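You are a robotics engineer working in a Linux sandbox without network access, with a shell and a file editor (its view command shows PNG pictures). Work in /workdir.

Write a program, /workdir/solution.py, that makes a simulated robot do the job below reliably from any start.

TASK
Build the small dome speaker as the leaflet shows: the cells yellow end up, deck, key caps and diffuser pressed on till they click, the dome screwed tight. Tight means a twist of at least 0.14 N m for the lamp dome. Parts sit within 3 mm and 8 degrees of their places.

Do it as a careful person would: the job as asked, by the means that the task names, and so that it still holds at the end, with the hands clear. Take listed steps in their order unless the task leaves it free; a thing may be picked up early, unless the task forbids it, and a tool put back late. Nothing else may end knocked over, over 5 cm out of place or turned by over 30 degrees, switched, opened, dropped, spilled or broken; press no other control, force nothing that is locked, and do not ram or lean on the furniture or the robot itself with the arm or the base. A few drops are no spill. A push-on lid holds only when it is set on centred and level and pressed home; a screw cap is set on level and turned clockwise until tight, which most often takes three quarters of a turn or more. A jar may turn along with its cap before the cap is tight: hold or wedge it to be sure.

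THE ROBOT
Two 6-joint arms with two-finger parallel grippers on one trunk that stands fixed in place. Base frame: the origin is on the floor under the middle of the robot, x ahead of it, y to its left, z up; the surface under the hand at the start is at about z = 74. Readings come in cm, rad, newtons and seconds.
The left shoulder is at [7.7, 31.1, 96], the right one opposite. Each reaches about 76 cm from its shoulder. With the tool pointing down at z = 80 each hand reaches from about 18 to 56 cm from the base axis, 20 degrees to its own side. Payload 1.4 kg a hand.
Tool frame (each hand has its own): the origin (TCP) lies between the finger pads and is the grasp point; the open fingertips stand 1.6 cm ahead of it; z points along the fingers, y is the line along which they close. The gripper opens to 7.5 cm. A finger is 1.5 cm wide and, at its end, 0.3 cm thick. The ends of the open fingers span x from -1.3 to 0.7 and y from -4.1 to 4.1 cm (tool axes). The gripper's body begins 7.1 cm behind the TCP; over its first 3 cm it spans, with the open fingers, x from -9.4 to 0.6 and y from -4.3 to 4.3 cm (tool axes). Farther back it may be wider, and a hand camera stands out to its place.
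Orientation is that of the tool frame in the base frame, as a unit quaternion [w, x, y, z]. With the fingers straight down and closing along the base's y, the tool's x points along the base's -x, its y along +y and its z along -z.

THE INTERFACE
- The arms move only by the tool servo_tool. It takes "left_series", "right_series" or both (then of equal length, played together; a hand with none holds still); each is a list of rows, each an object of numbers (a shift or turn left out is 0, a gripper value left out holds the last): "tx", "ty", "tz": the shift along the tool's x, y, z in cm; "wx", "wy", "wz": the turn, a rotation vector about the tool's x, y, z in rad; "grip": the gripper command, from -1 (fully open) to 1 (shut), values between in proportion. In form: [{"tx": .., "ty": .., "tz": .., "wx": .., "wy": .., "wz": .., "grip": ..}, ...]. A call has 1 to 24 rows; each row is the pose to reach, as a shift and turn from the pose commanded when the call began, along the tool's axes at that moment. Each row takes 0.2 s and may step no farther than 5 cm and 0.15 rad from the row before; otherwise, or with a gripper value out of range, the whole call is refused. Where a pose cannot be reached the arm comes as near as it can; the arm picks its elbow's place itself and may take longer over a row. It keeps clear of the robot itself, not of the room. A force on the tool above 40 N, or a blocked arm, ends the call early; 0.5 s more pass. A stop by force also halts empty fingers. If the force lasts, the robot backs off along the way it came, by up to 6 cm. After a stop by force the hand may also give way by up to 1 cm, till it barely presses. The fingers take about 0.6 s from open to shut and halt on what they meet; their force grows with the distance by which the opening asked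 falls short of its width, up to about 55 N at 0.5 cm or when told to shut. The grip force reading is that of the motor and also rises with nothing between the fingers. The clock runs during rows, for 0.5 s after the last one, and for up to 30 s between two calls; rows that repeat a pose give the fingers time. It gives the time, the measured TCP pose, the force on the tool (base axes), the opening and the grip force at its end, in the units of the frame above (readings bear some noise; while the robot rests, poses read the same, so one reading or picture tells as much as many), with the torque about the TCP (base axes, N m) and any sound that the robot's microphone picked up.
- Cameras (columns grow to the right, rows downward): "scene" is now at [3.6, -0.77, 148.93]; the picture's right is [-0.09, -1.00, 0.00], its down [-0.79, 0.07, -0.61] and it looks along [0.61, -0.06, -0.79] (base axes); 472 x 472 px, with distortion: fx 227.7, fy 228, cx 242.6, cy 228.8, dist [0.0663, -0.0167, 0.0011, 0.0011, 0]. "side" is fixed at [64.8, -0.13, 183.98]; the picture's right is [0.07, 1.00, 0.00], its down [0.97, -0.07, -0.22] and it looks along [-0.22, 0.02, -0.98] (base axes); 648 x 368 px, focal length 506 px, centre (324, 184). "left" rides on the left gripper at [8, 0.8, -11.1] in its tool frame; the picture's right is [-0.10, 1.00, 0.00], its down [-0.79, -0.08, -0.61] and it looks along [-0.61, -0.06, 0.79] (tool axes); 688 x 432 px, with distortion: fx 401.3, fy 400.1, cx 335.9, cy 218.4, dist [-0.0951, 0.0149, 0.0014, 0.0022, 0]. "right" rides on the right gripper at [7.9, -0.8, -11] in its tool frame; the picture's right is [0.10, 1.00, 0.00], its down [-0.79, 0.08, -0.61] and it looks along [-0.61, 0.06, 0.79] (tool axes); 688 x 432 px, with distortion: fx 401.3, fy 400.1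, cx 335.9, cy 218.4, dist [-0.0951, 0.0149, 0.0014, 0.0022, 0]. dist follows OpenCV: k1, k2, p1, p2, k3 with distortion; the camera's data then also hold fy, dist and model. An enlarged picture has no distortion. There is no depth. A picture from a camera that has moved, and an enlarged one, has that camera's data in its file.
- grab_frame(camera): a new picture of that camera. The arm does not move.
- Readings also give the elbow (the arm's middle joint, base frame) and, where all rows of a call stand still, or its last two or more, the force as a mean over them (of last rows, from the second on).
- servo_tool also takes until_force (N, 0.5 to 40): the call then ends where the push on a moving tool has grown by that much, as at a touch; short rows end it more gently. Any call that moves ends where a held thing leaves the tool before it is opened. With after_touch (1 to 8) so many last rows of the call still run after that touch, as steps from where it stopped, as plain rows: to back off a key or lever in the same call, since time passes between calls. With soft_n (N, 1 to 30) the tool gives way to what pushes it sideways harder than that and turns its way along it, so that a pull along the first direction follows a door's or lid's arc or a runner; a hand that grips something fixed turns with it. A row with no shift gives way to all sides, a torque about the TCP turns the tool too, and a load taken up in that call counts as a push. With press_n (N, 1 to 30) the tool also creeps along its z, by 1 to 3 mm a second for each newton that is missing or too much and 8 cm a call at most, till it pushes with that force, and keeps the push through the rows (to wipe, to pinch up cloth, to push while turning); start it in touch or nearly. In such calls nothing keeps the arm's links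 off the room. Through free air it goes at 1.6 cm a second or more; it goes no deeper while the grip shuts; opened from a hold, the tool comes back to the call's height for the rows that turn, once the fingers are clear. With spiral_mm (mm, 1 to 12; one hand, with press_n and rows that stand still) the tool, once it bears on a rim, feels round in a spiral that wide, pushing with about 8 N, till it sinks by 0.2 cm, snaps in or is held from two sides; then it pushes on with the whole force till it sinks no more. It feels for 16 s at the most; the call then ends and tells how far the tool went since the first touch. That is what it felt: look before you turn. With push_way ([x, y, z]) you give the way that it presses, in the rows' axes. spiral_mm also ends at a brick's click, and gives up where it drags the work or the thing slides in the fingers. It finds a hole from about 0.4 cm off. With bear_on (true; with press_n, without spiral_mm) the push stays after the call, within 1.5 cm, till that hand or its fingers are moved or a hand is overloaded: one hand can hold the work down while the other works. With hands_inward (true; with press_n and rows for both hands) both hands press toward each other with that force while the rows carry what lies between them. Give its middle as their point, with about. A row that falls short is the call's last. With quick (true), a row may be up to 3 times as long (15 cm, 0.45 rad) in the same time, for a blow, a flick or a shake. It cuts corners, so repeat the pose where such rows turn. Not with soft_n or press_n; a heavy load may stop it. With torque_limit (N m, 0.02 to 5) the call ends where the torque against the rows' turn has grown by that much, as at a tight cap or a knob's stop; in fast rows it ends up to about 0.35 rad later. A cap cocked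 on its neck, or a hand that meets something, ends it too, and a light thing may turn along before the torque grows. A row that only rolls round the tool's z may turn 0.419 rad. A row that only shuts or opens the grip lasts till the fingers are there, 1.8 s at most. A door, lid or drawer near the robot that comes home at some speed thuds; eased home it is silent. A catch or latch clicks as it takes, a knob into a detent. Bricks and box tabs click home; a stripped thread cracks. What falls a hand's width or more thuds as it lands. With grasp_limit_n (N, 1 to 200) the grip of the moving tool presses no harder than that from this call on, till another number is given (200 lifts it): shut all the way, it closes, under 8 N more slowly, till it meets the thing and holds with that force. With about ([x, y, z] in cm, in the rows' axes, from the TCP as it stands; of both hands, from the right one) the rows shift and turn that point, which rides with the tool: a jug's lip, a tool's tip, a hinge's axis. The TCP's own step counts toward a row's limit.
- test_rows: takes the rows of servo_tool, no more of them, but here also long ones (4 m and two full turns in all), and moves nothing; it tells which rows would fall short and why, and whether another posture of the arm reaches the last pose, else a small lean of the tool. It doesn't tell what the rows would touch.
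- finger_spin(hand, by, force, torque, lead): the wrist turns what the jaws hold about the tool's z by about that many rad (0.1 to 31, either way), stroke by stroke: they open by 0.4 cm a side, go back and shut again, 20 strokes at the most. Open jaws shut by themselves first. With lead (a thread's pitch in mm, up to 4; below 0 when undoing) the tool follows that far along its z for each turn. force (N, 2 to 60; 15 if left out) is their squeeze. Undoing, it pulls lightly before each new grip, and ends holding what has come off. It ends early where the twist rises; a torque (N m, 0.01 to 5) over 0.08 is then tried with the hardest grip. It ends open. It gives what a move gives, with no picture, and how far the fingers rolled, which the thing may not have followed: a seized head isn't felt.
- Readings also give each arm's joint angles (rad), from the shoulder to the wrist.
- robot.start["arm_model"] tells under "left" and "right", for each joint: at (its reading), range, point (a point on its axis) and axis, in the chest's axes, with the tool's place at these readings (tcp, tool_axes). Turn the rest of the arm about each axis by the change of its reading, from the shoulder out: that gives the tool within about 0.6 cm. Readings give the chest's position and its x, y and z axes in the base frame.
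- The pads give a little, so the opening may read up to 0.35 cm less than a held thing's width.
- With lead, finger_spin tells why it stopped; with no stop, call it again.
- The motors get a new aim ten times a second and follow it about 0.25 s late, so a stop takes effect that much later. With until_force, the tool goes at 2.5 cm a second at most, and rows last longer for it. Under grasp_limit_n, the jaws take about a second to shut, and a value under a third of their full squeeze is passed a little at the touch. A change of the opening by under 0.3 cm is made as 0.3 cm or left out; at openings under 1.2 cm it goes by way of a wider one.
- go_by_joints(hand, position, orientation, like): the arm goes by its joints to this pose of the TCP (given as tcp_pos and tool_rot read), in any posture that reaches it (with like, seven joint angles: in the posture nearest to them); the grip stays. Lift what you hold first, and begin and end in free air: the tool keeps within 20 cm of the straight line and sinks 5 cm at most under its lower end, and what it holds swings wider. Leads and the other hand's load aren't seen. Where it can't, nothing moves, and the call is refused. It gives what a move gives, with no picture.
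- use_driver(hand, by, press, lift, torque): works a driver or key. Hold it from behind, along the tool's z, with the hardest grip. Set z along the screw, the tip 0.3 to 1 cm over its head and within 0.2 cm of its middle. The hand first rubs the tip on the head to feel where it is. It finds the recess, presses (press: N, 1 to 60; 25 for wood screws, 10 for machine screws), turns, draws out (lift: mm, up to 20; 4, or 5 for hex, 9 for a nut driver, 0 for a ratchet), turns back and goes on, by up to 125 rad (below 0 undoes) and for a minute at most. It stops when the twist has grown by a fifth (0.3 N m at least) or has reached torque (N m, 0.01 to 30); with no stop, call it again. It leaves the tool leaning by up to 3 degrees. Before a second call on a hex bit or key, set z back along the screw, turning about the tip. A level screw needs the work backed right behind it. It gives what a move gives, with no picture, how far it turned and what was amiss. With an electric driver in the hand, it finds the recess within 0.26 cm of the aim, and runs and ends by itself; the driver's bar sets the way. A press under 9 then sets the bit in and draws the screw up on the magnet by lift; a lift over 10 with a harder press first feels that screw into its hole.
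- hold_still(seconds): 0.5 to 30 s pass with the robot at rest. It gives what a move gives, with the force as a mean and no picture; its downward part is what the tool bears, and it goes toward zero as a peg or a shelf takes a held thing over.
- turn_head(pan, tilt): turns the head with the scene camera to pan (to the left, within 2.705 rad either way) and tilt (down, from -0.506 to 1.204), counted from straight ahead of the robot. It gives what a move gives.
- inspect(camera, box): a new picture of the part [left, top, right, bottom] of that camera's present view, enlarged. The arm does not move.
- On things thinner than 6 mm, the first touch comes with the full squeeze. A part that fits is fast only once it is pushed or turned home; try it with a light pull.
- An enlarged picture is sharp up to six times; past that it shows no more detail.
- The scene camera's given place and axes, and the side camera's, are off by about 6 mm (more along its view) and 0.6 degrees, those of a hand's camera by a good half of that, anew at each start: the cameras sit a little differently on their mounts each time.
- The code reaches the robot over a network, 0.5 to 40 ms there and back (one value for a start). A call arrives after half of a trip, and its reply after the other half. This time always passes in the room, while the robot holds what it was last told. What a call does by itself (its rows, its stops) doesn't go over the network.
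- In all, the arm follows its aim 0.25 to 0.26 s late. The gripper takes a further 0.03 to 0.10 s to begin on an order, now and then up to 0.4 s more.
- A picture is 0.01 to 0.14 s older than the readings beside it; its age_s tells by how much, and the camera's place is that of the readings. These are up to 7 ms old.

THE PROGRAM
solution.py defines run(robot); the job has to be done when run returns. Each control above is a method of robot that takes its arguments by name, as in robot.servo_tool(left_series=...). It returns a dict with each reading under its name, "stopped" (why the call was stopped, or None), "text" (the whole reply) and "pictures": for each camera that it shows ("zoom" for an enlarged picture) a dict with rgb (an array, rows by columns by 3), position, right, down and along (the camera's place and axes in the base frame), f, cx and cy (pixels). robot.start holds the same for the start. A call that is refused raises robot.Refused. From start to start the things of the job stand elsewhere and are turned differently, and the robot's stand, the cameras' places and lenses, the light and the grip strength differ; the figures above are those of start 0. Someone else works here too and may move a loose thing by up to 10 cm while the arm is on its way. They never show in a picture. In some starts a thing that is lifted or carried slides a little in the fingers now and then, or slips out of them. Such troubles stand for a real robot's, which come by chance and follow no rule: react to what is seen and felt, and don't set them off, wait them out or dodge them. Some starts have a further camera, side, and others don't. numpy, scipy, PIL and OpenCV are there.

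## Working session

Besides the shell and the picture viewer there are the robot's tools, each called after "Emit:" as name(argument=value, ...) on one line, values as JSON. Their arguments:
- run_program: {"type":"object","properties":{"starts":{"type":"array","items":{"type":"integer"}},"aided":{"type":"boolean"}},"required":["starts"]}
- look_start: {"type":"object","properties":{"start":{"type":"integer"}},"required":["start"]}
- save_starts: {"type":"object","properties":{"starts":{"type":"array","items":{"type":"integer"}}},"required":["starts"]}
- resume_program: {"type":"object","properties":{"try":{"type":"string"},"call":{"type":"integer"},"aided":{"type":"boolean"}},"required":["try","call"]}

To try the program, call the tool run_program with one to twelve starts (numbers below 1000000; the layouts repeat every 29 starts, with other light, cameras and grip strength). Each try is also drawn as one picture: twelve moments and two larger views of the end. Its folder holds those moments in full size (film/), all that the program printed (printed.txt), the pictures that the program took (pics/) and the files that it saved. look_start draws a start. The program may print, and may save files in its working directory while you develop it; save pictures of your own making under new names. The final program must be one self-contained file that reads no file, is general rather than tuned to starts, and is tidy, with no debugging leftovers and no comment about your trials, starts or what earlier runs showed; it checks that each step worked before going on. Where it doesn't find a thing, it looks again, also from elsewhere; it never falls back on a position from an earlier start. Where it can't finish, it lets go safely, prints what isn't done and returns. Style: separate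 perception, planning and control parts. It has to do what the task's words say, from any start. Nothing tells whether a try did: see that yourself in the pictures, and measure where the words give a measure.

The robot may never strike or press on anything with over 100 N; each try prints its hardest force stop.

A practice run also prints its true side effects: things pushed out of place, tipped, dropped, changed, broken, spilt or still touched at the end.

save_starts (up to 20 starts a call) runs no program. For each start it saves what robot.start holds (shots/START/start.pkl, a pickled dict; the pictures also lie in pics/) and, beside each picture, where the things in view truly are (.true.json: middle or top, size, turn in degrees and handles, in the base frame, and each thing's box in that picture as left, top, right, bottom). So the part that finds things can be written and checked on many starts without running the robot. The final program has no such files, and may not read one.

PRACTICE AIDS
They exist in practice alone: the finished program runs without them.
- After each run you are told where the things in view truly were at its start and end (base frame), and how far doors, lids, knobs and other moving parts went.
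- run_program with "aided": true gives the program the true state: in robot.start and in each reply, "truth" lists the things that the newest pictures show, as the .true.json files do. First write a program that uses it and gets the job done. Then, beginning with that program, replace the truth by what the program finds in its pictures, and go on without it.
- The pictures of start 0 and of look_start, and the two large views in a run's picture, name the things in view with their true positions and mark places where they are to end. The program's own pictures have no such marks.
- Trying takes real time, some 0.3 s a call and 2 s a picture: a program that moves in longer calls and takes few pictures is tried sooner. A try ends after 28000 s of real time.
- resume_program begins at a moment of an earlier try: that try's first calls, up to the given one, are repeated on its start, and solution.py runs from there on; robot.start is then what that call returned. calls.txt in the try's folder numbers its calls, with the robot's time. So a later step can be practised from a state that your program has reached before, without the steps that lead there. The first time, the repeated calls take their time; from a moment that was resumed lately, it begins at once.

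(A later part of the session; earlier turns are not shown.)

```bash
cd /workdir; ls runs/018_start6 | head -8; ls runs/018_start6/pics | tail -4; awk '$1>=44 && $1<=56' runs/018_start6/steps.txt | cut -c1-180
```

```text
calls.txt
film
film.png
log.txt
ov_0020_10.jpg
ov_0023_11.jpg
ov_0026_12.jpg
ov_0031_13.jpg
102_zoom.json
102_zoom.png
109_zoom.json
109_zoom.png
44 r 4 read [ 53.72 -16.73  85.48] lag [-0.14 -0.17 -0.7 ] [0.03 0.74 0.01] F [-2.1 -1.4 -2.3] T [-0.06 -0.02  0.01] gap 0.52
46 r 9 read [32.54 -3.35 84.73] lag [-0.08 -0.35 -0.68] [ 0.11  0.96 -0.04] F [ 2.5  3.4 -1.4] T [-0.05  0.04  0.06] gap 0.52
47 r 1 read [32.48 -3.33 84.72] lag [-0.11 -0.19 -0.42] [ 0.07  0.57 -0.03] F [ 1.8  0.7 -1.9] T [-0.03  0.01  0.01] gap 0.52
49 r 2 read [32.66 -3.01 84.25] lag [ 0.05 -0.11  0.13] [ 0.03 -0.07  0.25] F [ 0.5  1.2 -1.1] T [-0.09 -0.02 -0.05] gap 0.52
50 r 1 read [32.5  -3.   84.02] lag [-0.02 -0.15  0.14] [ 0.03 -0.1   0.37] F [ 0.4  0.6 -2. ] T [ 0.    0.02 -0.01] gap 0.52
51 r 2 read [32.58 -2.93 83.59] lag [ 0.06 -0.13  0.44] [ 0.07 -0.23  0.61] F [ 1.3 -0.8  0.8] T [ 0.07  0.08 -0.03] gap 0.52
52 r 2 read [32.57 -2.91 83.56] lag [ 0.1  -0.11  0.96] [ 0.2  -0.32  0.58] F [ 1.  -1.8  2.1] T [0.07 0.15 0.01] gap 0.52
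53 r 1 read [32.59 -2.94 83.62] lag [ 0.02 -0.03  0.06] [-0.02 -0.26  0.11] F [ 0.8 -1.2 -2.5] T [0.02 0.   0.02] gap 0.52
54 r 1 read [32.6  -2.96 83.6 ] lag [ 0.03 -0.05  0.04] [-0.17 -0.18  0.13] F [ 0.4  0.8 -0.8] T [-0.06 -0.04  0.  ] gap 1.41
55 r 7 read [32.64 -2.89 88.09] lag [ 0.06  0.01 -0.17] [-0.2  -0.08  0.13] F [ 1.4  0.5 -1. ] T [ 0.02 -0.02  0.09] gap 1.41
```

View /workdir/runs/018_start6/film.png

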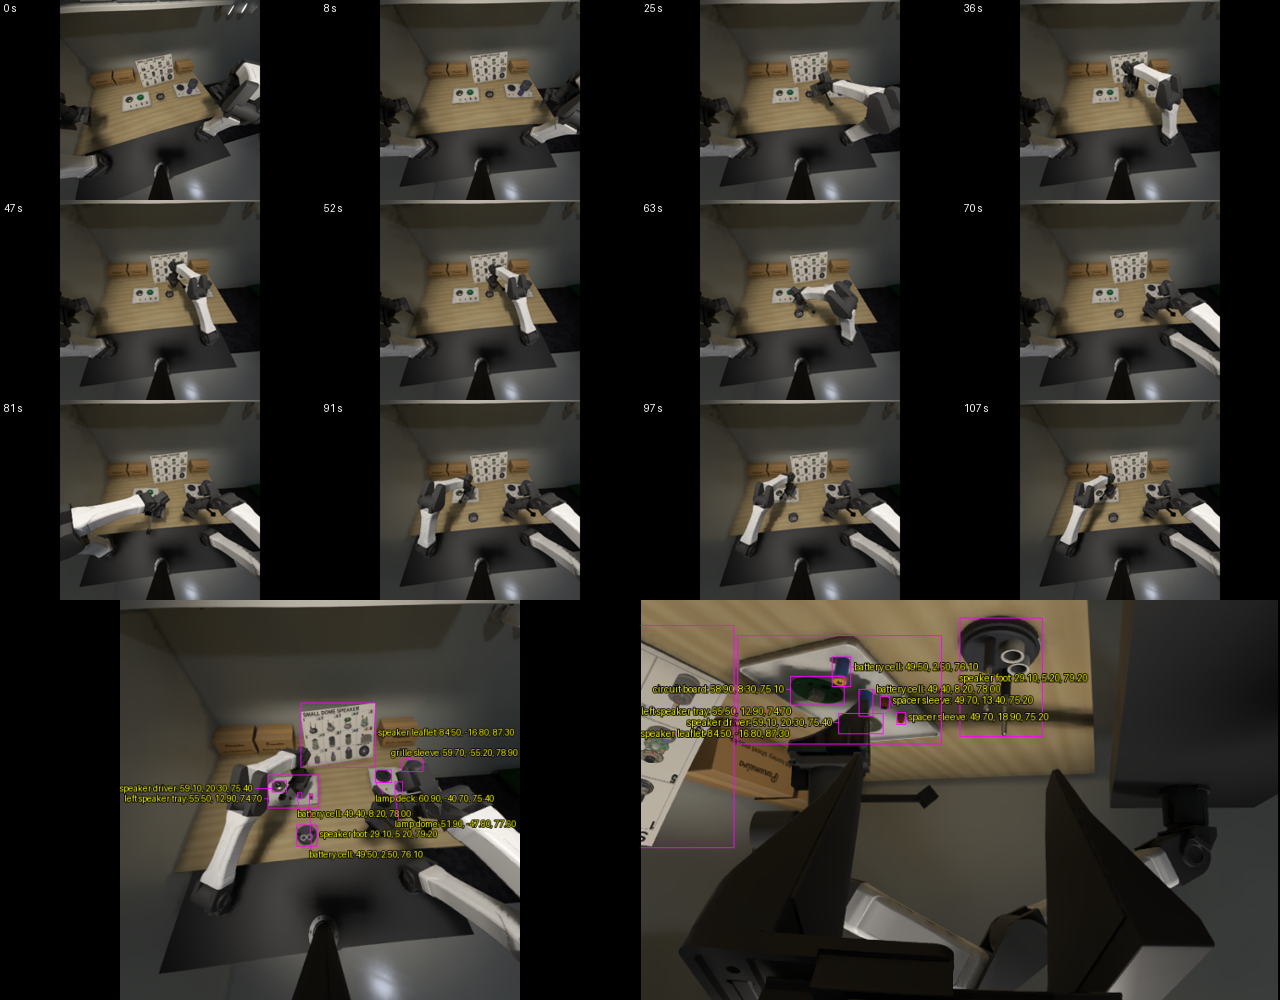

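```bash
cd /workdir; ls; wc -l src/*; cat mk.sh; cat src/00_head.py src/05_kin.py src/10_shape.py
```

```text
__pycache__
dev
mk.sh
pics
runs
shots
solution.py
src
start0
  110 src/00_head.py
   52 src/05_kin.py
  189 src/10_shape.py
   90 src/15_parts.py
   68 src/16_specs.py
  184 src/20_view.py
  182 src/22_fit.py
  366 src/25_world.py
  267 src/30_plan.py
  179 src/40_control.py
  344 src/50_build.py
 2031 total
#!/bin/bash
cd /workdir; cat src/*.py "$@" > solution.py; python3 -m py_compile solution.py && wc -l solution.py
"""Builds the small dome speaker of the leaflet with two arms.

The file has five parts: geometry helpers, the shapes of the parts, perception,
motion planning and arm control, and the assembly itself.
Lengths are in cm, angles in rad, poses are 4 x 4 matrices.
"""
from copy import copy
from dataclasses import dataclass
from functools import lru_cache
from itertools import product

import cv2
import numpy as np
from scipy.spatial import ConvexHull
from scipy.spatial.distance import cdist
from scipy.spatial.transform import Rotation

DEG = np.pi / 180


# ======================================================================
# Geometry helpers
# ======================================================================

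def rot(vector):
    return cv2.Rodrigues(np.array(vector, float))[0]


def rotvec(matrix):
    skew = 0.5 * np.array([matrix[2, 1] - matrix[1, 2], matrix[0, 2] - matrix[2, 0], matrix[1, 0] - matrix[0, 1]])
    sine, cosine = np.sqrt(skew @ skew), 0.5 * (matrix[0, 0] + matrix[1, 1] + matrix[2, 2] - 1)
    if cosine < -0.9:
        return Rotation.from_matrix(matrix).as_rotvec()
    return skew * np.arctan2(sine, cosine) / max(sine, 1e-12)


def pose(position=(0, 0, 0), rotation=None):
    out = np.eye(4)
    out[:3, 3] = position
    if rotation is not None:
        out[:3, :3] = rotation
    return out


def upright(x, y, z, yaw=0.0):
    return pose((x, y, z), rot((0, 0, yaw)))


def inverse(frame):
    return pose(-frame[:3, :3].T @ frame[:3, 3], frame[:3, :3].T)


def apply(frame, points):
    return np.asarray(points, float) @ frame[:3, :3].T + frame[:3, 3]


def shifted(frame, shift):
    """The frame moved along the axes of its parent."""
    return pose(frame[:3, 3] + shift, frame[:3, :3])


def nudged(frame, step):
    """The frame shifted (step[:3]) and turned (step[3:]) along its own axes."""
    return frame @ pose(step[:3], rot(step[3:]))


def turned_about(frame, point, angle):
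    """The frame turned counterclockwise about the vertical through a point."""
    return upright(*point, angle) @ shifted(frame, -point)


def difference(frame, other):
    """The step that nudges frame into other."""
    between = inverse(frame) @ other
    return np.r_[between[:3, 3], rotvec(between[:3, :3])]


def unit(vectors):
    vectors = np.asarray(vectors, float)
    return vectors / (np.linalg.norm(vectors, axis=-1, keepdims=True) + 1e-12)


def wrap(angle):
    return (angle + np.pi) % (2 * np.pi) - np.pi


def yaw_of(frame):
    return float(np.arctan2(frame[1, 0] - frame[0, 1], frame[0, 0] + frame[1, 1]))


def lean_of(frame):
    return float(np.arccos(np.clip(frame[2, 2], -1, 1)))


def turn_between(a, b):
    """The shortest rotation that takes direction a to direction b."""
    a, b = unit(a), unit(b)
    axis = np.cross(a, b)
    return rot(unit(axis) * np.arctan2(np.linalg.norm(axis), a @ b))


def variances(*sigmas):
    return np.diag(np.square(sigmas, dtype=float))


def spread_about(frame, pivot, sigmas):
    """Covariance along a frame's own axes of shifts along, and turns about a pivot in, its parent's axes."""
    back = frame[:3, :3].T
    carry = np.block([[back, back @ np.cross(np.eye(3), frame[:3, 3] - pivot).T], [np.zeros((3, 3)), back]])
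    return carry @ variances(*sigmas) @ carry.T


def hand_rotation(heading, tilt):
    """Fingers down with their jaws level, leaning forward by tilt toward heading; the camera is behind them."""
    return rot((0, 0, heading)) @ np.diag([-1.0, 1.0, -1.0]) @ rot((0, -tilt, 0))


class Kinematics:
    """The six joints of one arm, from the model that the robot gives."""

    JOINTS = [0, 1, 3, 4, 5, 6]

    def __init__(self, start, side):
        model = start["arm_model"][side]
        chest = pose(start["chest position"], np.transpose(start["chest axes"]))
        self.zero = np.array(model["at"], float)[self.JOINTS]
        self.limits = np.array(model["range"], float)[self.JOINTS]
        self.points = apply(chest, model["point"])[self.JOINTS]
        self.axes = unit(np.array(model["axis"]) @ chest[:3, :3].T)[self.JOINTS]
        tool = chest @ pose(model["tcp"], np.transpose(model["tool_axes"]))
        self.tool = pose(tool[:3, 3], Rotation.from_matrix(tool[:3, :3]).as_matrix())
        self.base = self.points[0, :2]

    def forward(self, joints):
        """The tool's pose, its Jacobian (base axes) and the places of the joints."""
        turn, shift, axes, points = np.eye(3), np.zeros(3), np.empty((6, 3)), np.empty((6, 3))
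        for i, angle in enumerate(joints - self.zero):
            axes[i], points[i] = turn @ self.axes[i], turn @ self.points[i] + shift
            turn = turn @ rot(self.axes[i] * angle)
            shift = points[i] - turn @ self.points[i]
        tool = pose(shift, turn) @ self.tool
        return tool, np.vstack([np.cross(axes, tool[:3, 3] - points).T, axes.T]), points

    def bearing(self, position):
        return float(np.arctan2(position[1] - self.base[1], position[0] - self.base[0]))

    def solve(self, target, joints=None):
        """Joint angles for a tool pose, elbow up, or None. They may lie outside the limits."""
        if joints is None:
            swing = self.axes[0, 2] * (self.bearing(target[:3, 3]) - self.bearing(self.tool[:3, 3]))
            joints = np.array([self.zero[0] + swing, 0.6, 1.2, 1.1, 1.57, 0.0])
            joints[5] = difference(self.forward(joints)[0], target)[5] * (self.axes[5] @ self.tool[:3, 2])
        scale = np.array([1, 1, 1, 20, 20, 20.0])
        for _ in range(25):
            tool, jacobian, _ = self.forward(joints)
            miss = scale * np.r_[target[:3, 3] - tool[:3, 3], rotvec(target[:3, :3] @ tool[:3, :3].T)]
            if miss @ miss < 1e-6:
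                return np.r_[joints[:5], wrap(joints[5])]
            jacobian = jacobian * scale[:, None]
            step = np.linalg.solve(jacobian.T @ jacobian + 0.3 * np.eye(6), jacobian.T @ miss)
            joints = joints + step * min(1.0, 0.5 / np.abs(step).max())
        return None


# ======================================================================
# Shapes
# ======================================================================

# Rough looks of the materials (RGB); "any" is a surface of unknown look.
COLOURS = {
    "any": (128, 128, 128), "dark": (42, 43, 47), "black": (25, 26, 26), "slate": (56, 58, 64),
    "white": (150, 148, 142), "steel": (110, 107, 95), "zinc": (75, 72, 61),
    "green": (22, 88, 47), "blue": (38, 58, 100), "yellow": (155, 120, 28),
    "orange": (120, 67, 25), "red": (125, 30, 25), "purple": (68, 54, 98),
    "cyan": (28, 105, 120), "lime": (40, 130, 60), "pink": (125, 45, 100),
    "finger": (45, 43, 42), "ground": (145, 135, 118),
}
COLOUR_ID = {name: index for index, name in enumerate(COLOURS)}
UNKNOWN, GROUND = COLOUR_ID["any"], COLOUR_ID["ground"]


class Shape:
    """A rigid thing made of turned profiles and convex blocks, in its own frame."""

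    def __init__(self):
        self.cones = []    # cx, cy, r0, z0, r1, z1, colour, drilled, weight
        self.rings = []    # cx, cy, r, z, outward r, outward z, weight
        self.blocks = []   # (planes, colour)
        self.lines = []    # (start, end, outward direction, weight)
        self.holes = []    # cx, cy, r
        self.crowns = []   # z and r of a half ball on the axis, whose outline the cones do not give
        self.radius = self.height = 0.0

    def turned(self, profile, at=(0, 0), drilled=False, weight=1.0):
        """Adds a body of revolution.

        The profile lists (r, z, colour up to the next point[, weight of the edge]) and
        runs outward along the bottom, up the outside and inward along the top.
        """
        points = np.array([p[:2] for p in profile], float)
        self.radius = max(self.radius, np.hypot(*at) + points[:, 0].max())
        self.height = max(self.height, points[:, 1].max())
        steps = np.diff(points, axis=0)
        normals = unit(np.c_[steps[:, 1], -steps[:, 0]])
        for i in range(len(steps)):
            self.cones.append((*at, *points[i], *points[i + 1], COLOUR_ID[profile[i][2]], drilled, weight))
        for i, (r, z) in enumerate(points):
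            outward = unit(normals[max(i - 1, 0)] + normals[min(i, len(steps) - 1)])
            ring_weight = weight * (profile[i][3] if len(profile[i]) > 3 else 1.0)
            if r > 0 and ring_weight > 0:
                self.rings.append((*at, r, z, *outward, ring_weight))
        return self

    def hole(self, at, radius, bottom, top, colour):
        self.holes.append((*at, radius))
        return self.turned([(radius, top, colour), (radius, bottom, colour, 0.5)], at)

    def crown(self, z, radius, colour):
        self.crowns.append((z, radius))
        arc = np.linspace(0, np.pi / 2, 9)
        return self.turned([(radius * np.cos(a), z + radius * np.sin(a), colour) for a in arc], weight=0.0)

    def block(self, corners, colour, edges=(), weight=1.0):
        corners = np.asarray(corners, float)
        self.radius = max(self.radius, np.hypot(*corners[:, :2].T).max())
        self.height = max(self.height, corners[:, 2].max())
        planes = np.unique(np.round(ConvexHull(corners).equations, 5), axis=0)
        self.blocks.append((planes, COLOUR_ID[colour]))
        for i, j in edges:
            middle = (corners[i] + corners[j]) / 2
            touching = np.abs(planes[:, :3] @ middle + planes[:, 3]) < 1e-3
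            if touching.any():
                self.lines.append((corners[i], corners[j], unit(planes[touching, :3].sum(0)), weight))
        return self

    def box(self, at, half, bottom, top, colour, weight=1.0):
        corners = [(at[0] + sx * half[0], at[1] + sy * half[1], z)
                   for z in (top, bottom) for sx, sy in ((1, 1), (-1, 1), (-1, -1), (1, -1))]
        edges = [(i, (i + 1) % 4) for i in range(4)]
        if top - bottom > 0.3:
            edges += [(i, i + 4) for i in range(4)] + [(i + 4, (i + 1) % 4 + 4) for i in range(4)]
        return self.block(corners, colour, edges, weight)

    def core(self):
        """The turned bodies on the axis alone, which look the same at every heading."""
        core = Shape()
        core.cones, core.rings = ([row for row in rows if row[0] == row[1] == 0] for rows in (self.cones, self.rings))
        core.radius, core.height = self.radius, max(max(cone[3], cone[5]) for cone in core.cones)
        core.crowns = self.crowns
        return core

    def details(self):
        """The same bodies with only those edges that show the heading."""
        details = copy(self)
        details.rings = [ring for ring in self.rings if ring[0] or ring[1]]
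        details.cones = [cone if cone[0] or cone[1] else (*cone[:-1], 0.0) for cone in self.cones]
        return details

    def main_colour(self):
        _, _, r0, z0, r1, z1, colours, _, _ = np.array(self.cones, float).T
        return int(np.bincount(colours.astype(int), (r0 + r1) * np.hypot(r1 - r0, z1 - z0))[1:].argmax()) + 1

    def corners(self):
        """Points on the rims of a cylinder around the shape."""
        angles = np.arange(12) * np.pi / 6
        return np.array([(self.radius * np.cos(a), self.radius * np.sin(a), z)
                         for a in angles for z in (0, self.height)])

    def cast(self, eye, rays):
        """For rays eye + t * ray: the t of the first hit (inf for none) and the colour there."""
        best = np.full(len(rays), np.inf)
        colour = np.full(len(rays), GROUND)
        if self.cones:
            hits, colours = self._cast_cones(eye, rays)
            first = hits.argmin(1)
            best = hits[np.arange(len(rays)), first]
            colour = np.where(np.isfinite(best), colours[first], GROUND)
        for planes, block_colour in self.blocks:
            slope = rays @ planes[:, :3].T
            slope = np.where(np.abs(slope) < 1e-9, 1e-9, slope)
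            t = -(planes[:, :3] @ eye + planes[:, 3]) / slope
            enter = np.where(slope < 0, t, -np.inf).max(1)
            leave = np.where(slope > 0, t, np.inf).min(1)
            hit = (enter < leave) & (enter > 0) & (enter < best)
            best = np.where(hit, enter, best)
            colour = np.where(hit, block_colour, colour)
        return best, colour

    def _cast_cones(self, eye, rays):
        cx, cy, r0, z0, r1, z1, colours, drilled, _ = np.array(self.cones, float).T
        dx, dy, dz = (rays[:, i:i + 1] for i in range(3))
        ox, oy, flat = eye[0] - cx, eye[1] - cy, np.abs(z1 - z0) < 1e-6
        slope = (r1 - r0) / np.where(flat, 1.0, z1 - z0)
        radius = r0 + slope * (eye[2] - z0)
        a = dx * dx + dy * dy - (slope * dz) ** 2
        b = ox * dx + oy * dy - radius * slope * dz
        c = ox * ox + oy * oy - radius * radius
        hits = np.full(a.shape, np.inf)
        with np.errstate(invalid="ignore", divide="ignore"):
            root = np.sqrt(b * b - a * c)
            for sign in (-1, 1):
                t = np.where(flat, (z0 - eye[2]) / dz, (-b + sign * root) / a)
                z, r = eye[2] + t * dz, np.hypot(ox + t * dx, oy + t * dy)
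                inside = np.where(flat, (r - r0) * (r - r1) <= 0, (z - z0) * (z - z1) <= 0) & (t > 0)
                for hx, hy, hr in self.holes:
                    inside &= (drilled == 0) | (np.hypot(eye[0] + t * dx - hx, eye[1] + t * dy - hy) > hr)
                hits = np.where(inside & (t < hits), t, hits)
        return hits, colours.astype(int)

    def edges(self, eye, spacing):
        """Samples of all edges and outlines seen from eye, hidden ones included.

        Returns points, directions along the edge, outward directions, weights and edge numbers.
        """
        runs = []
        for cx, cy, r, z, out_r, out_z, weight in self.rings:
            count = int(np.clip(2 * np.pi * r / spacing, 10, 160))
            angle = np.arange(count) * 2 * np.pi / count
            c, s, one = np.cos(angle), np.sin(angle), np.ones(count)
            runs.append((np.c_[cx + r * c, cy + r * s, z * one], np.c_[-s, c, 0 * one],
                         np.c_[out_r * c, out_r * s, out_z * one], weight * one))
        for start, end, outward, weight in self.lines + self._outlines(eye):
            length = np.linalg.norm(end - start) / spacing
            count = int(np.clip(length, 1, 60))
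            share = (np.arange(count)[:, None] + 0.5) / count
            runs.append((start + share * (end - start), np.tile(unit(end - start), (count, 1)),
                         np.tile(outward, (count, 1)), np.full(count, weight * min(1.0, length))))
        numbers = np.concatenate([np.full(len(run[0]), i) for i, run in enumerate(runs)])
        return (*(np.concatenate(column) for column in zip(*runs)), numbers)

    def _outlines(self, eye):
        lines = []
        for cx, cy, r0, z0, r1, z1, _, _, weight in self.cones:
            if z1 - z0 < 0.12 or weight == 0:
                continue
            out_r, out_z = unit((z1 - z0, r0 - r1))
            cosine = (r0 - out_z * (eye[2] - z0) / out_r) / (np.hypot(eye[0] - cx, eye[1] - cy) + 1e-9)
            if abs(cosine) >= 1:
                continue
            for sign in (-1, 1):
                angle = np.arctan2(eye[1] - cy, eye[0] - cx) + sign * np.arccos(cosine)
                c, s = np.cos(angle), np.sin(angle)
                lines.append((np.array([cx + r0 * c, cy + r0 * s, z0]), np.array([cx + r1 * c, cy + r1 * s, z1]),
                              np.array([out_r * c, out_r * s, out_z]), weight))
        for z, r in self.crowns:
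            middle, angles = np.array([0, 0, z]), np.linspace(0, 2 * np.pi, 49)
            sine = r / np.linalg.norm(eye - middle)
            circle = np.c_[np.sqrt(max(1 - sine ** 2, 0)) * np.c_[np.cos(angles), np.sin(angles)], np.full(49, sine)]
            rim = circle @ turn_between((0, 0, 1), eye - middle).T
            lines += [(middle + r * a, middle + r * b, unit(a + b), 1.0) for a, b in zip(rim, rim[1:]) if a[2] > 0]
        return lines
```

```bash
cd /workdir; cat src/15_parts.py src/16_specs.py src/20_view.py
```

```text
TABLE, TRAY_FLOOR, TRAY_RIM = 74.0, 0.4, 1.4
POST_X, POST_TOP, SHOULDER = 3.2, 10.5, 5.48
CUP_X, CUP_Y, CUP_TOP, FOOT_FLOOR, FOOT_LEDGE = 1.35, -2.0, 3.22, 1.82, 1.0
STEM_X, STEM_Y, DECK_FLOOR, DECK_SEAT = 1.9, -3.29, 1.0, 9.52


def foot_shape():
    shape = Shape().turned([(0, 0.4, "dark"), (4.68, 0.4, "dark", 0.6), (4.68, FOOT_LEDGE, "dark"),
                            (4.33, FOOT_LEDGE, "dark", 0.5), (4.33, 1.6, "dark"),
                            (4.13, FOOT_FLOOR, "dark"), (0, FOOT_FLOOR, "dark")])
    for side in (-1, 1):
        shape.turned([(0.58, FOOT_FLOOR, "dark"), (0.58, SHOULDER, "dark"), (0.29, SHOULDER, "steel"),
                      (0.29, 10.38, "any"), (0.16, POST_TOP, "any"), (0, POST_TOP, "any")], (side * POST_X, 0))
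        shape.turned([(1.285, FOOT_FLOOR, "white"), (1.285, CUP_TOP, "white"), (1.03, CUP_TOP, "white"),
                      (0.91, 3.1, "any"), (0.91, FOOT_FLOOR, "dark")], (side * CUP_X, CUP_Y))
    return shape


def cell_shape():
    return Shape().turned([(0, 0, "blue"), (0.875, 0, "blue"), (0.875, 2.7, "yellow"), (0.89, 3.35, "yellow"),
                           (0.35, 3.35, "any"), (0.35, 3.45, "any"), (0, 3.45, "any")])


def board_shape():
    shape = Shape().turned([(0, 0, "green"), (4, 0, "green", 0.5), (4, 0.16, "green"), (0, 0.16, "green")],
                           drilled=True)
    for side in (-1, 1):
        shape.hole((side * POST_X, 0), 0.35, 0, 0.16, "green")
    shape.box((0, 0), (0.92, 0.93), 0.16, 1.5, "steel", 0.5)
    for at, half in (((-0.2, -2.56), (0.59, 0.45)), ((-2.24, -1.56), (0.35, 0.25)),
                     ((1.86, -1.56), (0.25, 0.45)), ((0, 2.3), (0.5, 0.3))):
        shape.box(at, half, 0.16, 0.28, "black")
    return shape


def spacer_shape():
    return Shape().turned([(0.34, 0, "orange"), (0.645, 0, "orange"), (0.645, 1.6, "orange"),
                           (0.42, 1.6, "orange"), (0.34, 1.52, "orange"), (0.34, 0, "orange", 0)])


def driver_shape():
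    shape = Shape().turned([(0, 0, "zinc"), (4, 0, "zinc", 0.5), (4, 0.3, "zinc"), (2.5, 0.3, "any"),
                            (1.6, 1.06, "black", 0), (1.69, 1.06, "black"), (1.69, 1.94, "black"),
                            (1.6, 2.0, "black", 0), (0, 2.0, "black")], drilled=True)
    for side in (-1, 1):
        shape.hole((side * POST_X, 0), 0.34, 0, 0.3, "zinc")
    # The strokes of its label, "4 ohm", show its heading better than the holes do.
    for left, right, low, high in ((-0.8, -0.68, -0.27, 0.26), (-1.03, -0.8, -0.18, -0.07), (0.03, 0.16, -0.26, 0.28),
                                   *[(x, x + 0.12, -0.26, 0.13) for x in (0.275, 0.47, 0.69, 0.91)]):
        shape.box(((left + right) / 2, (low + high) / 2), ((right - left) / 2, (high - low) / 2), 2.0, 2.02, "white")
    return shape.turned([(0.21, 2.0, "white", 0), (0.21, 2.02, "white"), (0.09, 2.02, "white", 0.5)], (-0.22, -0.06))


def grille_shape():
    return Shape().turned([(4.4, 0, "slate"), (4.7, 0, "slate"), (4.7, 9, "slate"), (4.4, 9, "slate"),
                           (4.4, 0, "slate", 0)])


def deck_shape():
    top = DECK_FLOOR
    shape = Shape().turned([(0, 0, "dark"), (4.3, 0, "dark", 0.3), (4.3, 0.4, "dark", 0), (4.7, 0.4, "dark"),
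                            (4.7, top, "dark"), (2.45, top, "dark"), (2.45, 2.0, "dark"), (2.35, 2.1, "dark"),
                            (2.1, 2.1, "dark"), (2.1, top, "dark"), (0.29, top, "dark"), (0.29, 1.8, "dark"),
                            (0.22, 1.87, "dark"), (0, 1.87, "dark")], drilled=True)
    for side, colour in ((-1, "red"), (1, "yellow")):
        shape.hole((side * POST_X, 0), 0.34, 0, top, "dark")
        shape.turned([(0.2, top, colour), (0.2, 1.5, colour), (0.14, 1.56, colour), (0, 1.56, colour)],
                     (side * STEM_X, STEM_Y))
    for i, colour in enumerate(("red", "orange", "yellow", "lime", "cyan", "blue", "purple", "pink")):
        at = 1.65 * np.array([np.cos(i * np.pi / 4), np.sin(i * np.pi / 4)])
        shape.box(at, (0.22, 0.22), top, top + 0.06, colour)
    return shape


def cap_shape(colour):
    return Shape().turned([(0, 0, colour), (0.595, 0, colour), (0.595, 1.0, colour), (0.5, 1.1, colour),
                           (0, 1.1, colour)])


def diffuser_shape():
    return Shape().turned([(0, 0, "white"), (1.1, 0, "white"), (1.1, 2.72, "white", 0.2), (0.56, 3.77, "white"),
                           (0, 3.77, "white")])


def dome_shape():
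    wall = [(0, 0, "purple"), (2.83, 0, "purple"), (2.83, 1.2, "purple", 0.3), (2.82, 1.2, "purple", 0),
            (2.82, 3.62, "purple", 0)]
    return Shape().turned(wall).crown(3.62, 2.82, "purple")


# A finger in the tool's frame, from its tip up: z, x of its slanted edge, and how far its inner
# and outer faces lie beyond the opening. Its straight edge is at x = FINGER_BACK.
FINGER = np.array([(1.55, -0.5, -0.04, 0.26), (-1.1, -2.92, 0.04, 0.72), (-3.5, -5.12, 0.2, 1.72),
                   (-5.0, -7.2, 0.3, 2.7), (-6.9, -9.4, 0.3, 2.9)])
FINGER_BACK, FINGER_TIP, FULL_GAP = 0.6, 1.55, 7.5


def fingers_shape(gap):
    shape = Shape()
    for side in (-1, 1):
        for level in range(len(FINGER) - 1):
            corners = [(x, side * (gap / 2 + y), z) for z, front, inner, outer in FINGER[level:level + 2]
                       for x, y in ((FINGER_BACK, inner), (FINGER_BACK, outer), (front, outer), (front, inner))]
            edges = [(i, i + 4) for i in range(4)] * (level < 2) + [(i, (i + 1) % 4) for i in range(4)] * (level < 1)
            shape.block(corners, "finger", edges)
    return shape


@dataclass
class Design:
    """What is known of a part beforehand, in its own frame."""

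    name: str
    shape: Shape
    solids: list            # x, y, inner radius, outer radius, bottom, top
    width: float            # between the jaws
    grip_height: float      # of the fingertips
    seat: tuple = (0, 0, 0)  # in the foot's frame
    entry: float = 0.0      # how far over its seat it meets what guides it
    keyed: bool = False     # its heading matters
    clicks: bool = False
    proud: float = 0.0      # how far over its seat it rests before it is pressed or screwed home


def designs():
    """The parts in the leaflet's order."""
    board_top = SHOULDER + 0.16
    deck_top = DECK_SEAT + DECK_FLOOR
    foot = [(0, 0, 0, 4.7, 0, FOOT_FLOOR)]
    for side in (-1, 1):
        foot += [(side * POST_X, 0, 0, 0.58, 0, SHOULDER), (side * POST_X, 0, 0, 0.29, 0, POST_TOP),
                 (side * CUP_X, CUP_Y, 0, 1.29, 0, CUP_TOP)]
    deck = [(0, 0, 0, 4.7, 0, DECK_FLOOR), (0, 0, 2.1, 2.45, 0, 2.1), (0, 0, 0, 0.29, 0, 1.87)]
    deck += [(side * STEM_X, STEM_Y, 0, 0.2, 0, 1.56) for side in (-1, 1)]
    return [
        Design("foot", foot_shape(), foot, 0.58, 8.0, keyed=True),
        *[Design("cell", cell_shape(), [(0, 0, 0, 0.88, 0, 3.45)], 1.75, 2.0,
                 (side * CUP_X, CUP_Y, FOOT_FLOOR), CUP_TOP - FOOT_FLOOR) for side in (-1, 1)],
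        Design("board", board_shape(), [(0, 0, 0, 4, 0, 0.2), (0, 0, 0, 0.95, 0, 1.5)], 1.85, 0.5,
               (0, 0, SHOULDER), POST_TOP - SHOULDER, keyed=True),
        *[Design("spacer", spacer_shape(), [(0, 0, 0, 0.645, 0, 1.6)], 1.29, 0.45,
                 (side * POST_X, 0, board_top), POST_TOP - board_top) for side in (-1, 1)],
        Design("driver", driver_shape(), [(0, 0, 0, 4, 0, 0.3), (0, 0, 0, 1.69, 0, 1.95)], 3.38, 1.05,
               (0, 0, board_top + 1.6), POST_TOP - board_top - 1.6, keyed=True),
        Design("grille", grille_shape(), [(0, 0, 4.4, 4.7, 0, 9)], 0.3, 7.3,
               (0, 0, FOOT_LEDGE), FOOT_FLOOR - FOOT_LEDGE),
        Design("deck", deck_shape(), deck, 4.9, 1.25, (0, 0, DECK_SEAT), POST_TOP - DECK_SEAT,
               keyed=True, clicks=True, proud=0.1),
        *[Design(colour + " key cap", cap_shape(colour), [(0, 0, 0, 0.6, 0, 1.1)], 1.19, 0.3,
                 (side * STEM_X, STEM_Y, deck_top), 0.65, clicks=True, proud=0.1)
          for side, colour in ((-1, "red"), (1, "yellow"))],
        Design("diffuser", diffuser_shape(), [(0, 0, 0, 1.1, 0, 3.8)], 2.2, 1.4, (0, 0, deck_top - 0.08), 1.0,
               clicks=True, proud=0.2),
        Design("dome", dome_shape(), [(0, 0, 0, 2.83, 0, 5.2), (0, 0, 0, 2.3, 0, 6.4)], 5.64, 2.1,
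               (0, 0, deck_top), 1.1, proud=0.6),
    ]


# ======================================================================
# Perception
# ======================================================================

OPPONENTS = np.array([[1 / 3, 1 / 3, 1 / 3], [1.3, -1.3, 0], [0.5, 0.5, -1]], np.float32)


def tone(rgb):
    """Log brightness and two colour contrasts, which shadows hardly change."""
    return np.log(np.asarray(rgb, np.float32) + 10) @ OPPONENTS.T


TONES = tone(list(COLOURS.values()))


class View:
    """One picture with its lens; frame is the camera's pose in the base frame as it is read."""

    def __init__(self, picture):
        self.rgb = picture["rgb"]
        self.height, self.width = self.rgb.shape[:2]
        self.focal = np.array([picture["f"], picture.get("fy", picture["f"])], float)
        self.centre = np.array([picture["cx"], picture["cy"]], float) - 0.5
        self.dist = np.array(picture.get("dist", np.zeros(5)), float)
        axes = np.c_[picture["right"], picture["down"], picture["along"]]
        self.frame = pose(picture["position"], rot(rotvec(axes)))
        self._blurred = {}

    def project(self, points):
        """Pixels of points given in the camera's frame."""
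        points = np.asarray(points, float)
        depth = np.maximum(points[..., 2], 0.1)
        x, y = np.clip(points[..., 0] / depth, -2, 2), np.clip(points[..., 1] / depth, -2, 2)
        k1, k2, p1, p2, k3 = self.dist
        r2 = np.minimum(x * x + y * y, 2.5)
        gain = 1 + r2 * (k1 + r2 * (k2 + r2 * k3))
        bent = np.stack([x * gain + 2 * p1 * x * y + p2 * (r2 + 2 * x * x),
                         y * gain + p1 * (r2 + 2 * y * y) + 2 * p2 * x * y], -1)
        return bent * self.focal + self.centre

    def rays(self, pixels):
        """Directions in the camera's frame, scaled to unit depth."""
        pixels = np.asarray(pixels, float)
        rays = np.ones(pixels.shape[:-1] + (3,))
        rays[..., :2] = (pixels - self.centre) / self.focal
        for _ in range(6 if self.dist.any() else 0):
            rays[..., :2] += (pixels - self.project(rays)) / self.focal
        return rays

    def contains(self, pixels, margin=3):
        return ((pixels >= margin) & (pixels <= np.array([self.width, self.height]) - 1 - margin)).all(-1)

    def blurred(self, blur):
        if blur not in self._blurred:
            self._blurred[blur] = cv2.GaussianBlur(self.rgb.astype(np.float32), (0, 0), blur)
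        return self._blurred[blur]

    def grain(self, blur):
        """The edge strength below which a peak may be mere noise."""
        if ("grain", blur) not in self._blurred:
            steps = np.linalg.norm(np.diff(tone(self.blurred(blur)[::4]), axis=1), axis=-1)
            self._blurred["grain", blur] = 0.03 + 3.5 * np.hypot(blur, 1.0) * float(np.median(steps))
        return self._blurred["grain", blur]

    def sample(self, pixels, blur):
        return self._read(self.blurred(blur), pixels)

    def tones(self, pixels, blur):
        if ("tones", blur) not in self._blurred:
            self._blurred["tones", blur] = tone(self.blurred(blur))
        return self._read(self._blurred["tones", blur], pixels)

    @staticmethod
    def _read(image, pixels):
        flat = pixels.reshape(len(pixels), -1, 2).astype(np.float32)
        values = cv2.remap(image, flat, None, cv2.INTER_LINEAR, borderMode=cv2.BORDER_REPLICATE)
        return values.reshape(pixels.shape[:-1] + (3,))


def cast_scene(bodies, rays):
    """First hits of camera rays among (shape, pose in the camera's frame) pairs."""
    best, colour = np.full(len(rays), np.inf), np.full(len(rays), GROUND)
    for shape, frame in bodies:
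        t, found = shape.cast(inverse(frame)[:3, 3], rays @ frame[:3, :3])
        colour = np.where(t < best, found, colour)
        best = np.minimum(t, best)
    return best, colour


class Outline:
    """The edges of a shape that a view should show, with the contrast expected across each."""

    def __init__(self, view, shape, frame, others=(), spacing=7.0):
        self.view = view
        pixel = max(frame[2, 3], 5.0) / view.focal[0]
        points, along, outward, weights, numbers = shape.edges(inverse(frame)[:3, 3], spacing * pixel)
        bodies = [(shape, frame), *others]
        placed = apply(frame, points)
        keep = (placed[:, 2] > 2) & view.contains(view.project(placed))
        keep[keep] = cast_scene(bodies, apply(frame, points + 0.012 * outward)[keep])[0] > 0.998
        self.points, self.along = points[keep], along[keep]
        self.weights, self.numbers = weights[keep], numbers[keep]
        self.count = len(self.points)
        if not self.count:
            return
        pixels, normals = self.place(frame)
        sides = [cast_scene(bodies, view.rays(pixels + s * 1.5 * normals)) for s in (-1, 1)]
        (depth_a, colour_a), (depth_b, colour_b) = sides
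        contrast = TONES[colour_b] - TONES[colour_a]
        size = np.linalg.norm(contrast, axis=1)
        known = (colour_a != UNKNOWN) & (colour_b != UNKNOWN) & (size > 0.4)
        self.contrast = unit(contrast) * known[:, None]
        step = np.abs(np.minimum(depth_a, 1e3) - np.minimum(depth_b, 1e3)) > 0.25 + 6 * pixel
        self.weights = self.weights * np.where(known, 1.0, np.where(step | (colour_a != colour_b), 0.6, 0.3))

    def place(self, frame):
        """Pixels of the samples and the edge normals there."""
        pixels = self.view.project(apply(frame, self.points))
        tangents = unit(self.view.project(apply(frame, self.points + 0.01 * self.along)) - pixels)
        return pixels, np.c_[tangents[:, 1], -tangents[:, 0]]

    def response(self, gradients):
        """How well tone gradients (samples x ... x 3) match the expected contrasts."""
        contrast = self.contrast.reshape((self.count,) + (1,) * (gradients.ndim - 2) + (3,))
        size = np.linalg.norm(gradients, axis=-1)
        signed = np.maximum((gradients * contrast).sum(-1), 0.25 * size)
        return np.where(contrast.any(-1), signed, size)

    def profiles(self, frame, reach, blur):
        """Edge strength along each normal, averaged over a short stretch of the edge."""
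        pixels, normals = self.place(frame)
        stride = max(1.0, 0.7 * blur)
        count = int(np.ceil(reach / stride)) + 2
        offsets = np.arange(-count, count + 1) * stride
        tangents = np.c_[-normals[:, 1], normals[:, 0]]
        grid = (pixels[:, None, None] + offsets[None, :, None, None] * normals[:, None, None]
                + np.array([-2.0, 0.0, 2.0])[None, None, :, None] * tangents[:, None, None])
        values = self.view.sample(grid, blur).mean(2)
        # The logarithm draws an edge toward its dark side, so the finest search does without it.
        values = tone(values) if reach > 6 else values / (values.mean(1, keepdims=True) + 10) @ OPPONENTS.T
        gradients = (values[:, 2:] - values[:, :-2]) * np.hypot(blur, 1.0) / stride
        return offsets[1:-1], self.response(gradients) * self.view.contains(grid[:, 1:-1, 1], 1)

    def peaks(self, frame, reach, blur, keep):
        """For each sample the offsets of the strongest edges along its normal and a trust in each."""
        offsets, strength = self.profiles(frame, reach, blur)
        left, middle, right = strength[:, :-2], strength[:, 1:-1], strength[:, 2:]
        heights = middle * ((middle >= left) & (middle > right))
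        best = np.argsort(-heights, 1)[:, :keep]
        a, b, c, height = (np.take_along_axis(x, best, 1) for x in (left, middle, right, heights))
        fraction = np.clip(0.5 * (a - c) / np.minimum(a - 2 * b + c, -1e-6), -0.5, 0.5)
        floor = self.view.grain(blur)
        trust = height ** 2 / (height ** 2 + floor ** 2) * (0.5 + 0.5 * height / (height + 0.2))
        return offsets[1:-1][best] + fraction * (offsets[1] - offsets[0]), trust

    def slopes(self, frame):
        """Motion of each sample along its normal per step of the shape along its own axes."""
        pixels, normals = self.place(frame)
        moved = [self.view.project(apply(nudged(frame, 1e-4 * step), self.points)) for step in np.eye(6)]
        return np.stack([((m - pixels) * normals).sum(1) for m in moved], 1) / 1e-4


def descend(outline, frame, prior, reach, blur, steps, widths):
    """Pulls each trial step onto the nearby edges; returns the best step, its score and its information.

    prior is (step to the expected pose, information about it), both along the shape's axes.
    """
    offsets, trust = outline.peaks(frame, reach, blur, 5 if reach > 6 else 2)
    slopes, (expected, certainty) = outline.slopes(frame), prior
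    for width in widths:
        miss = offsets[None] - (steps @ slopes.T)[..., None]
        merit = trust[None] * np.exp(-0.5 * (miss / width) ** 2)
        best = merit.argmax(2)[..., None]
        weights = np.take_along_axis(merit, best, 2)[..., 0] * outline.weights
        miss = np.take_along_axis(miss, best, 2)[..., 0]
        information = (slopes.T[None] * weights[:, None]) @ slopes / max(width, 1.0) ** 2
        pull = (weights * miss) @ slopes / max(width, 1.0) ** 2 + (expected - steps) @ certainty
        steps = steps + np.linalg.solve(information + certainty, pull[..., None])[..., 0]
    stray = steps - expected
    scores = weights.sum(1) - 0.5 * ((stray @ certainty) * stray).sum(1)
    winner = scores.argmax()
    return steps[winner], scores[winner], information[winner]
```

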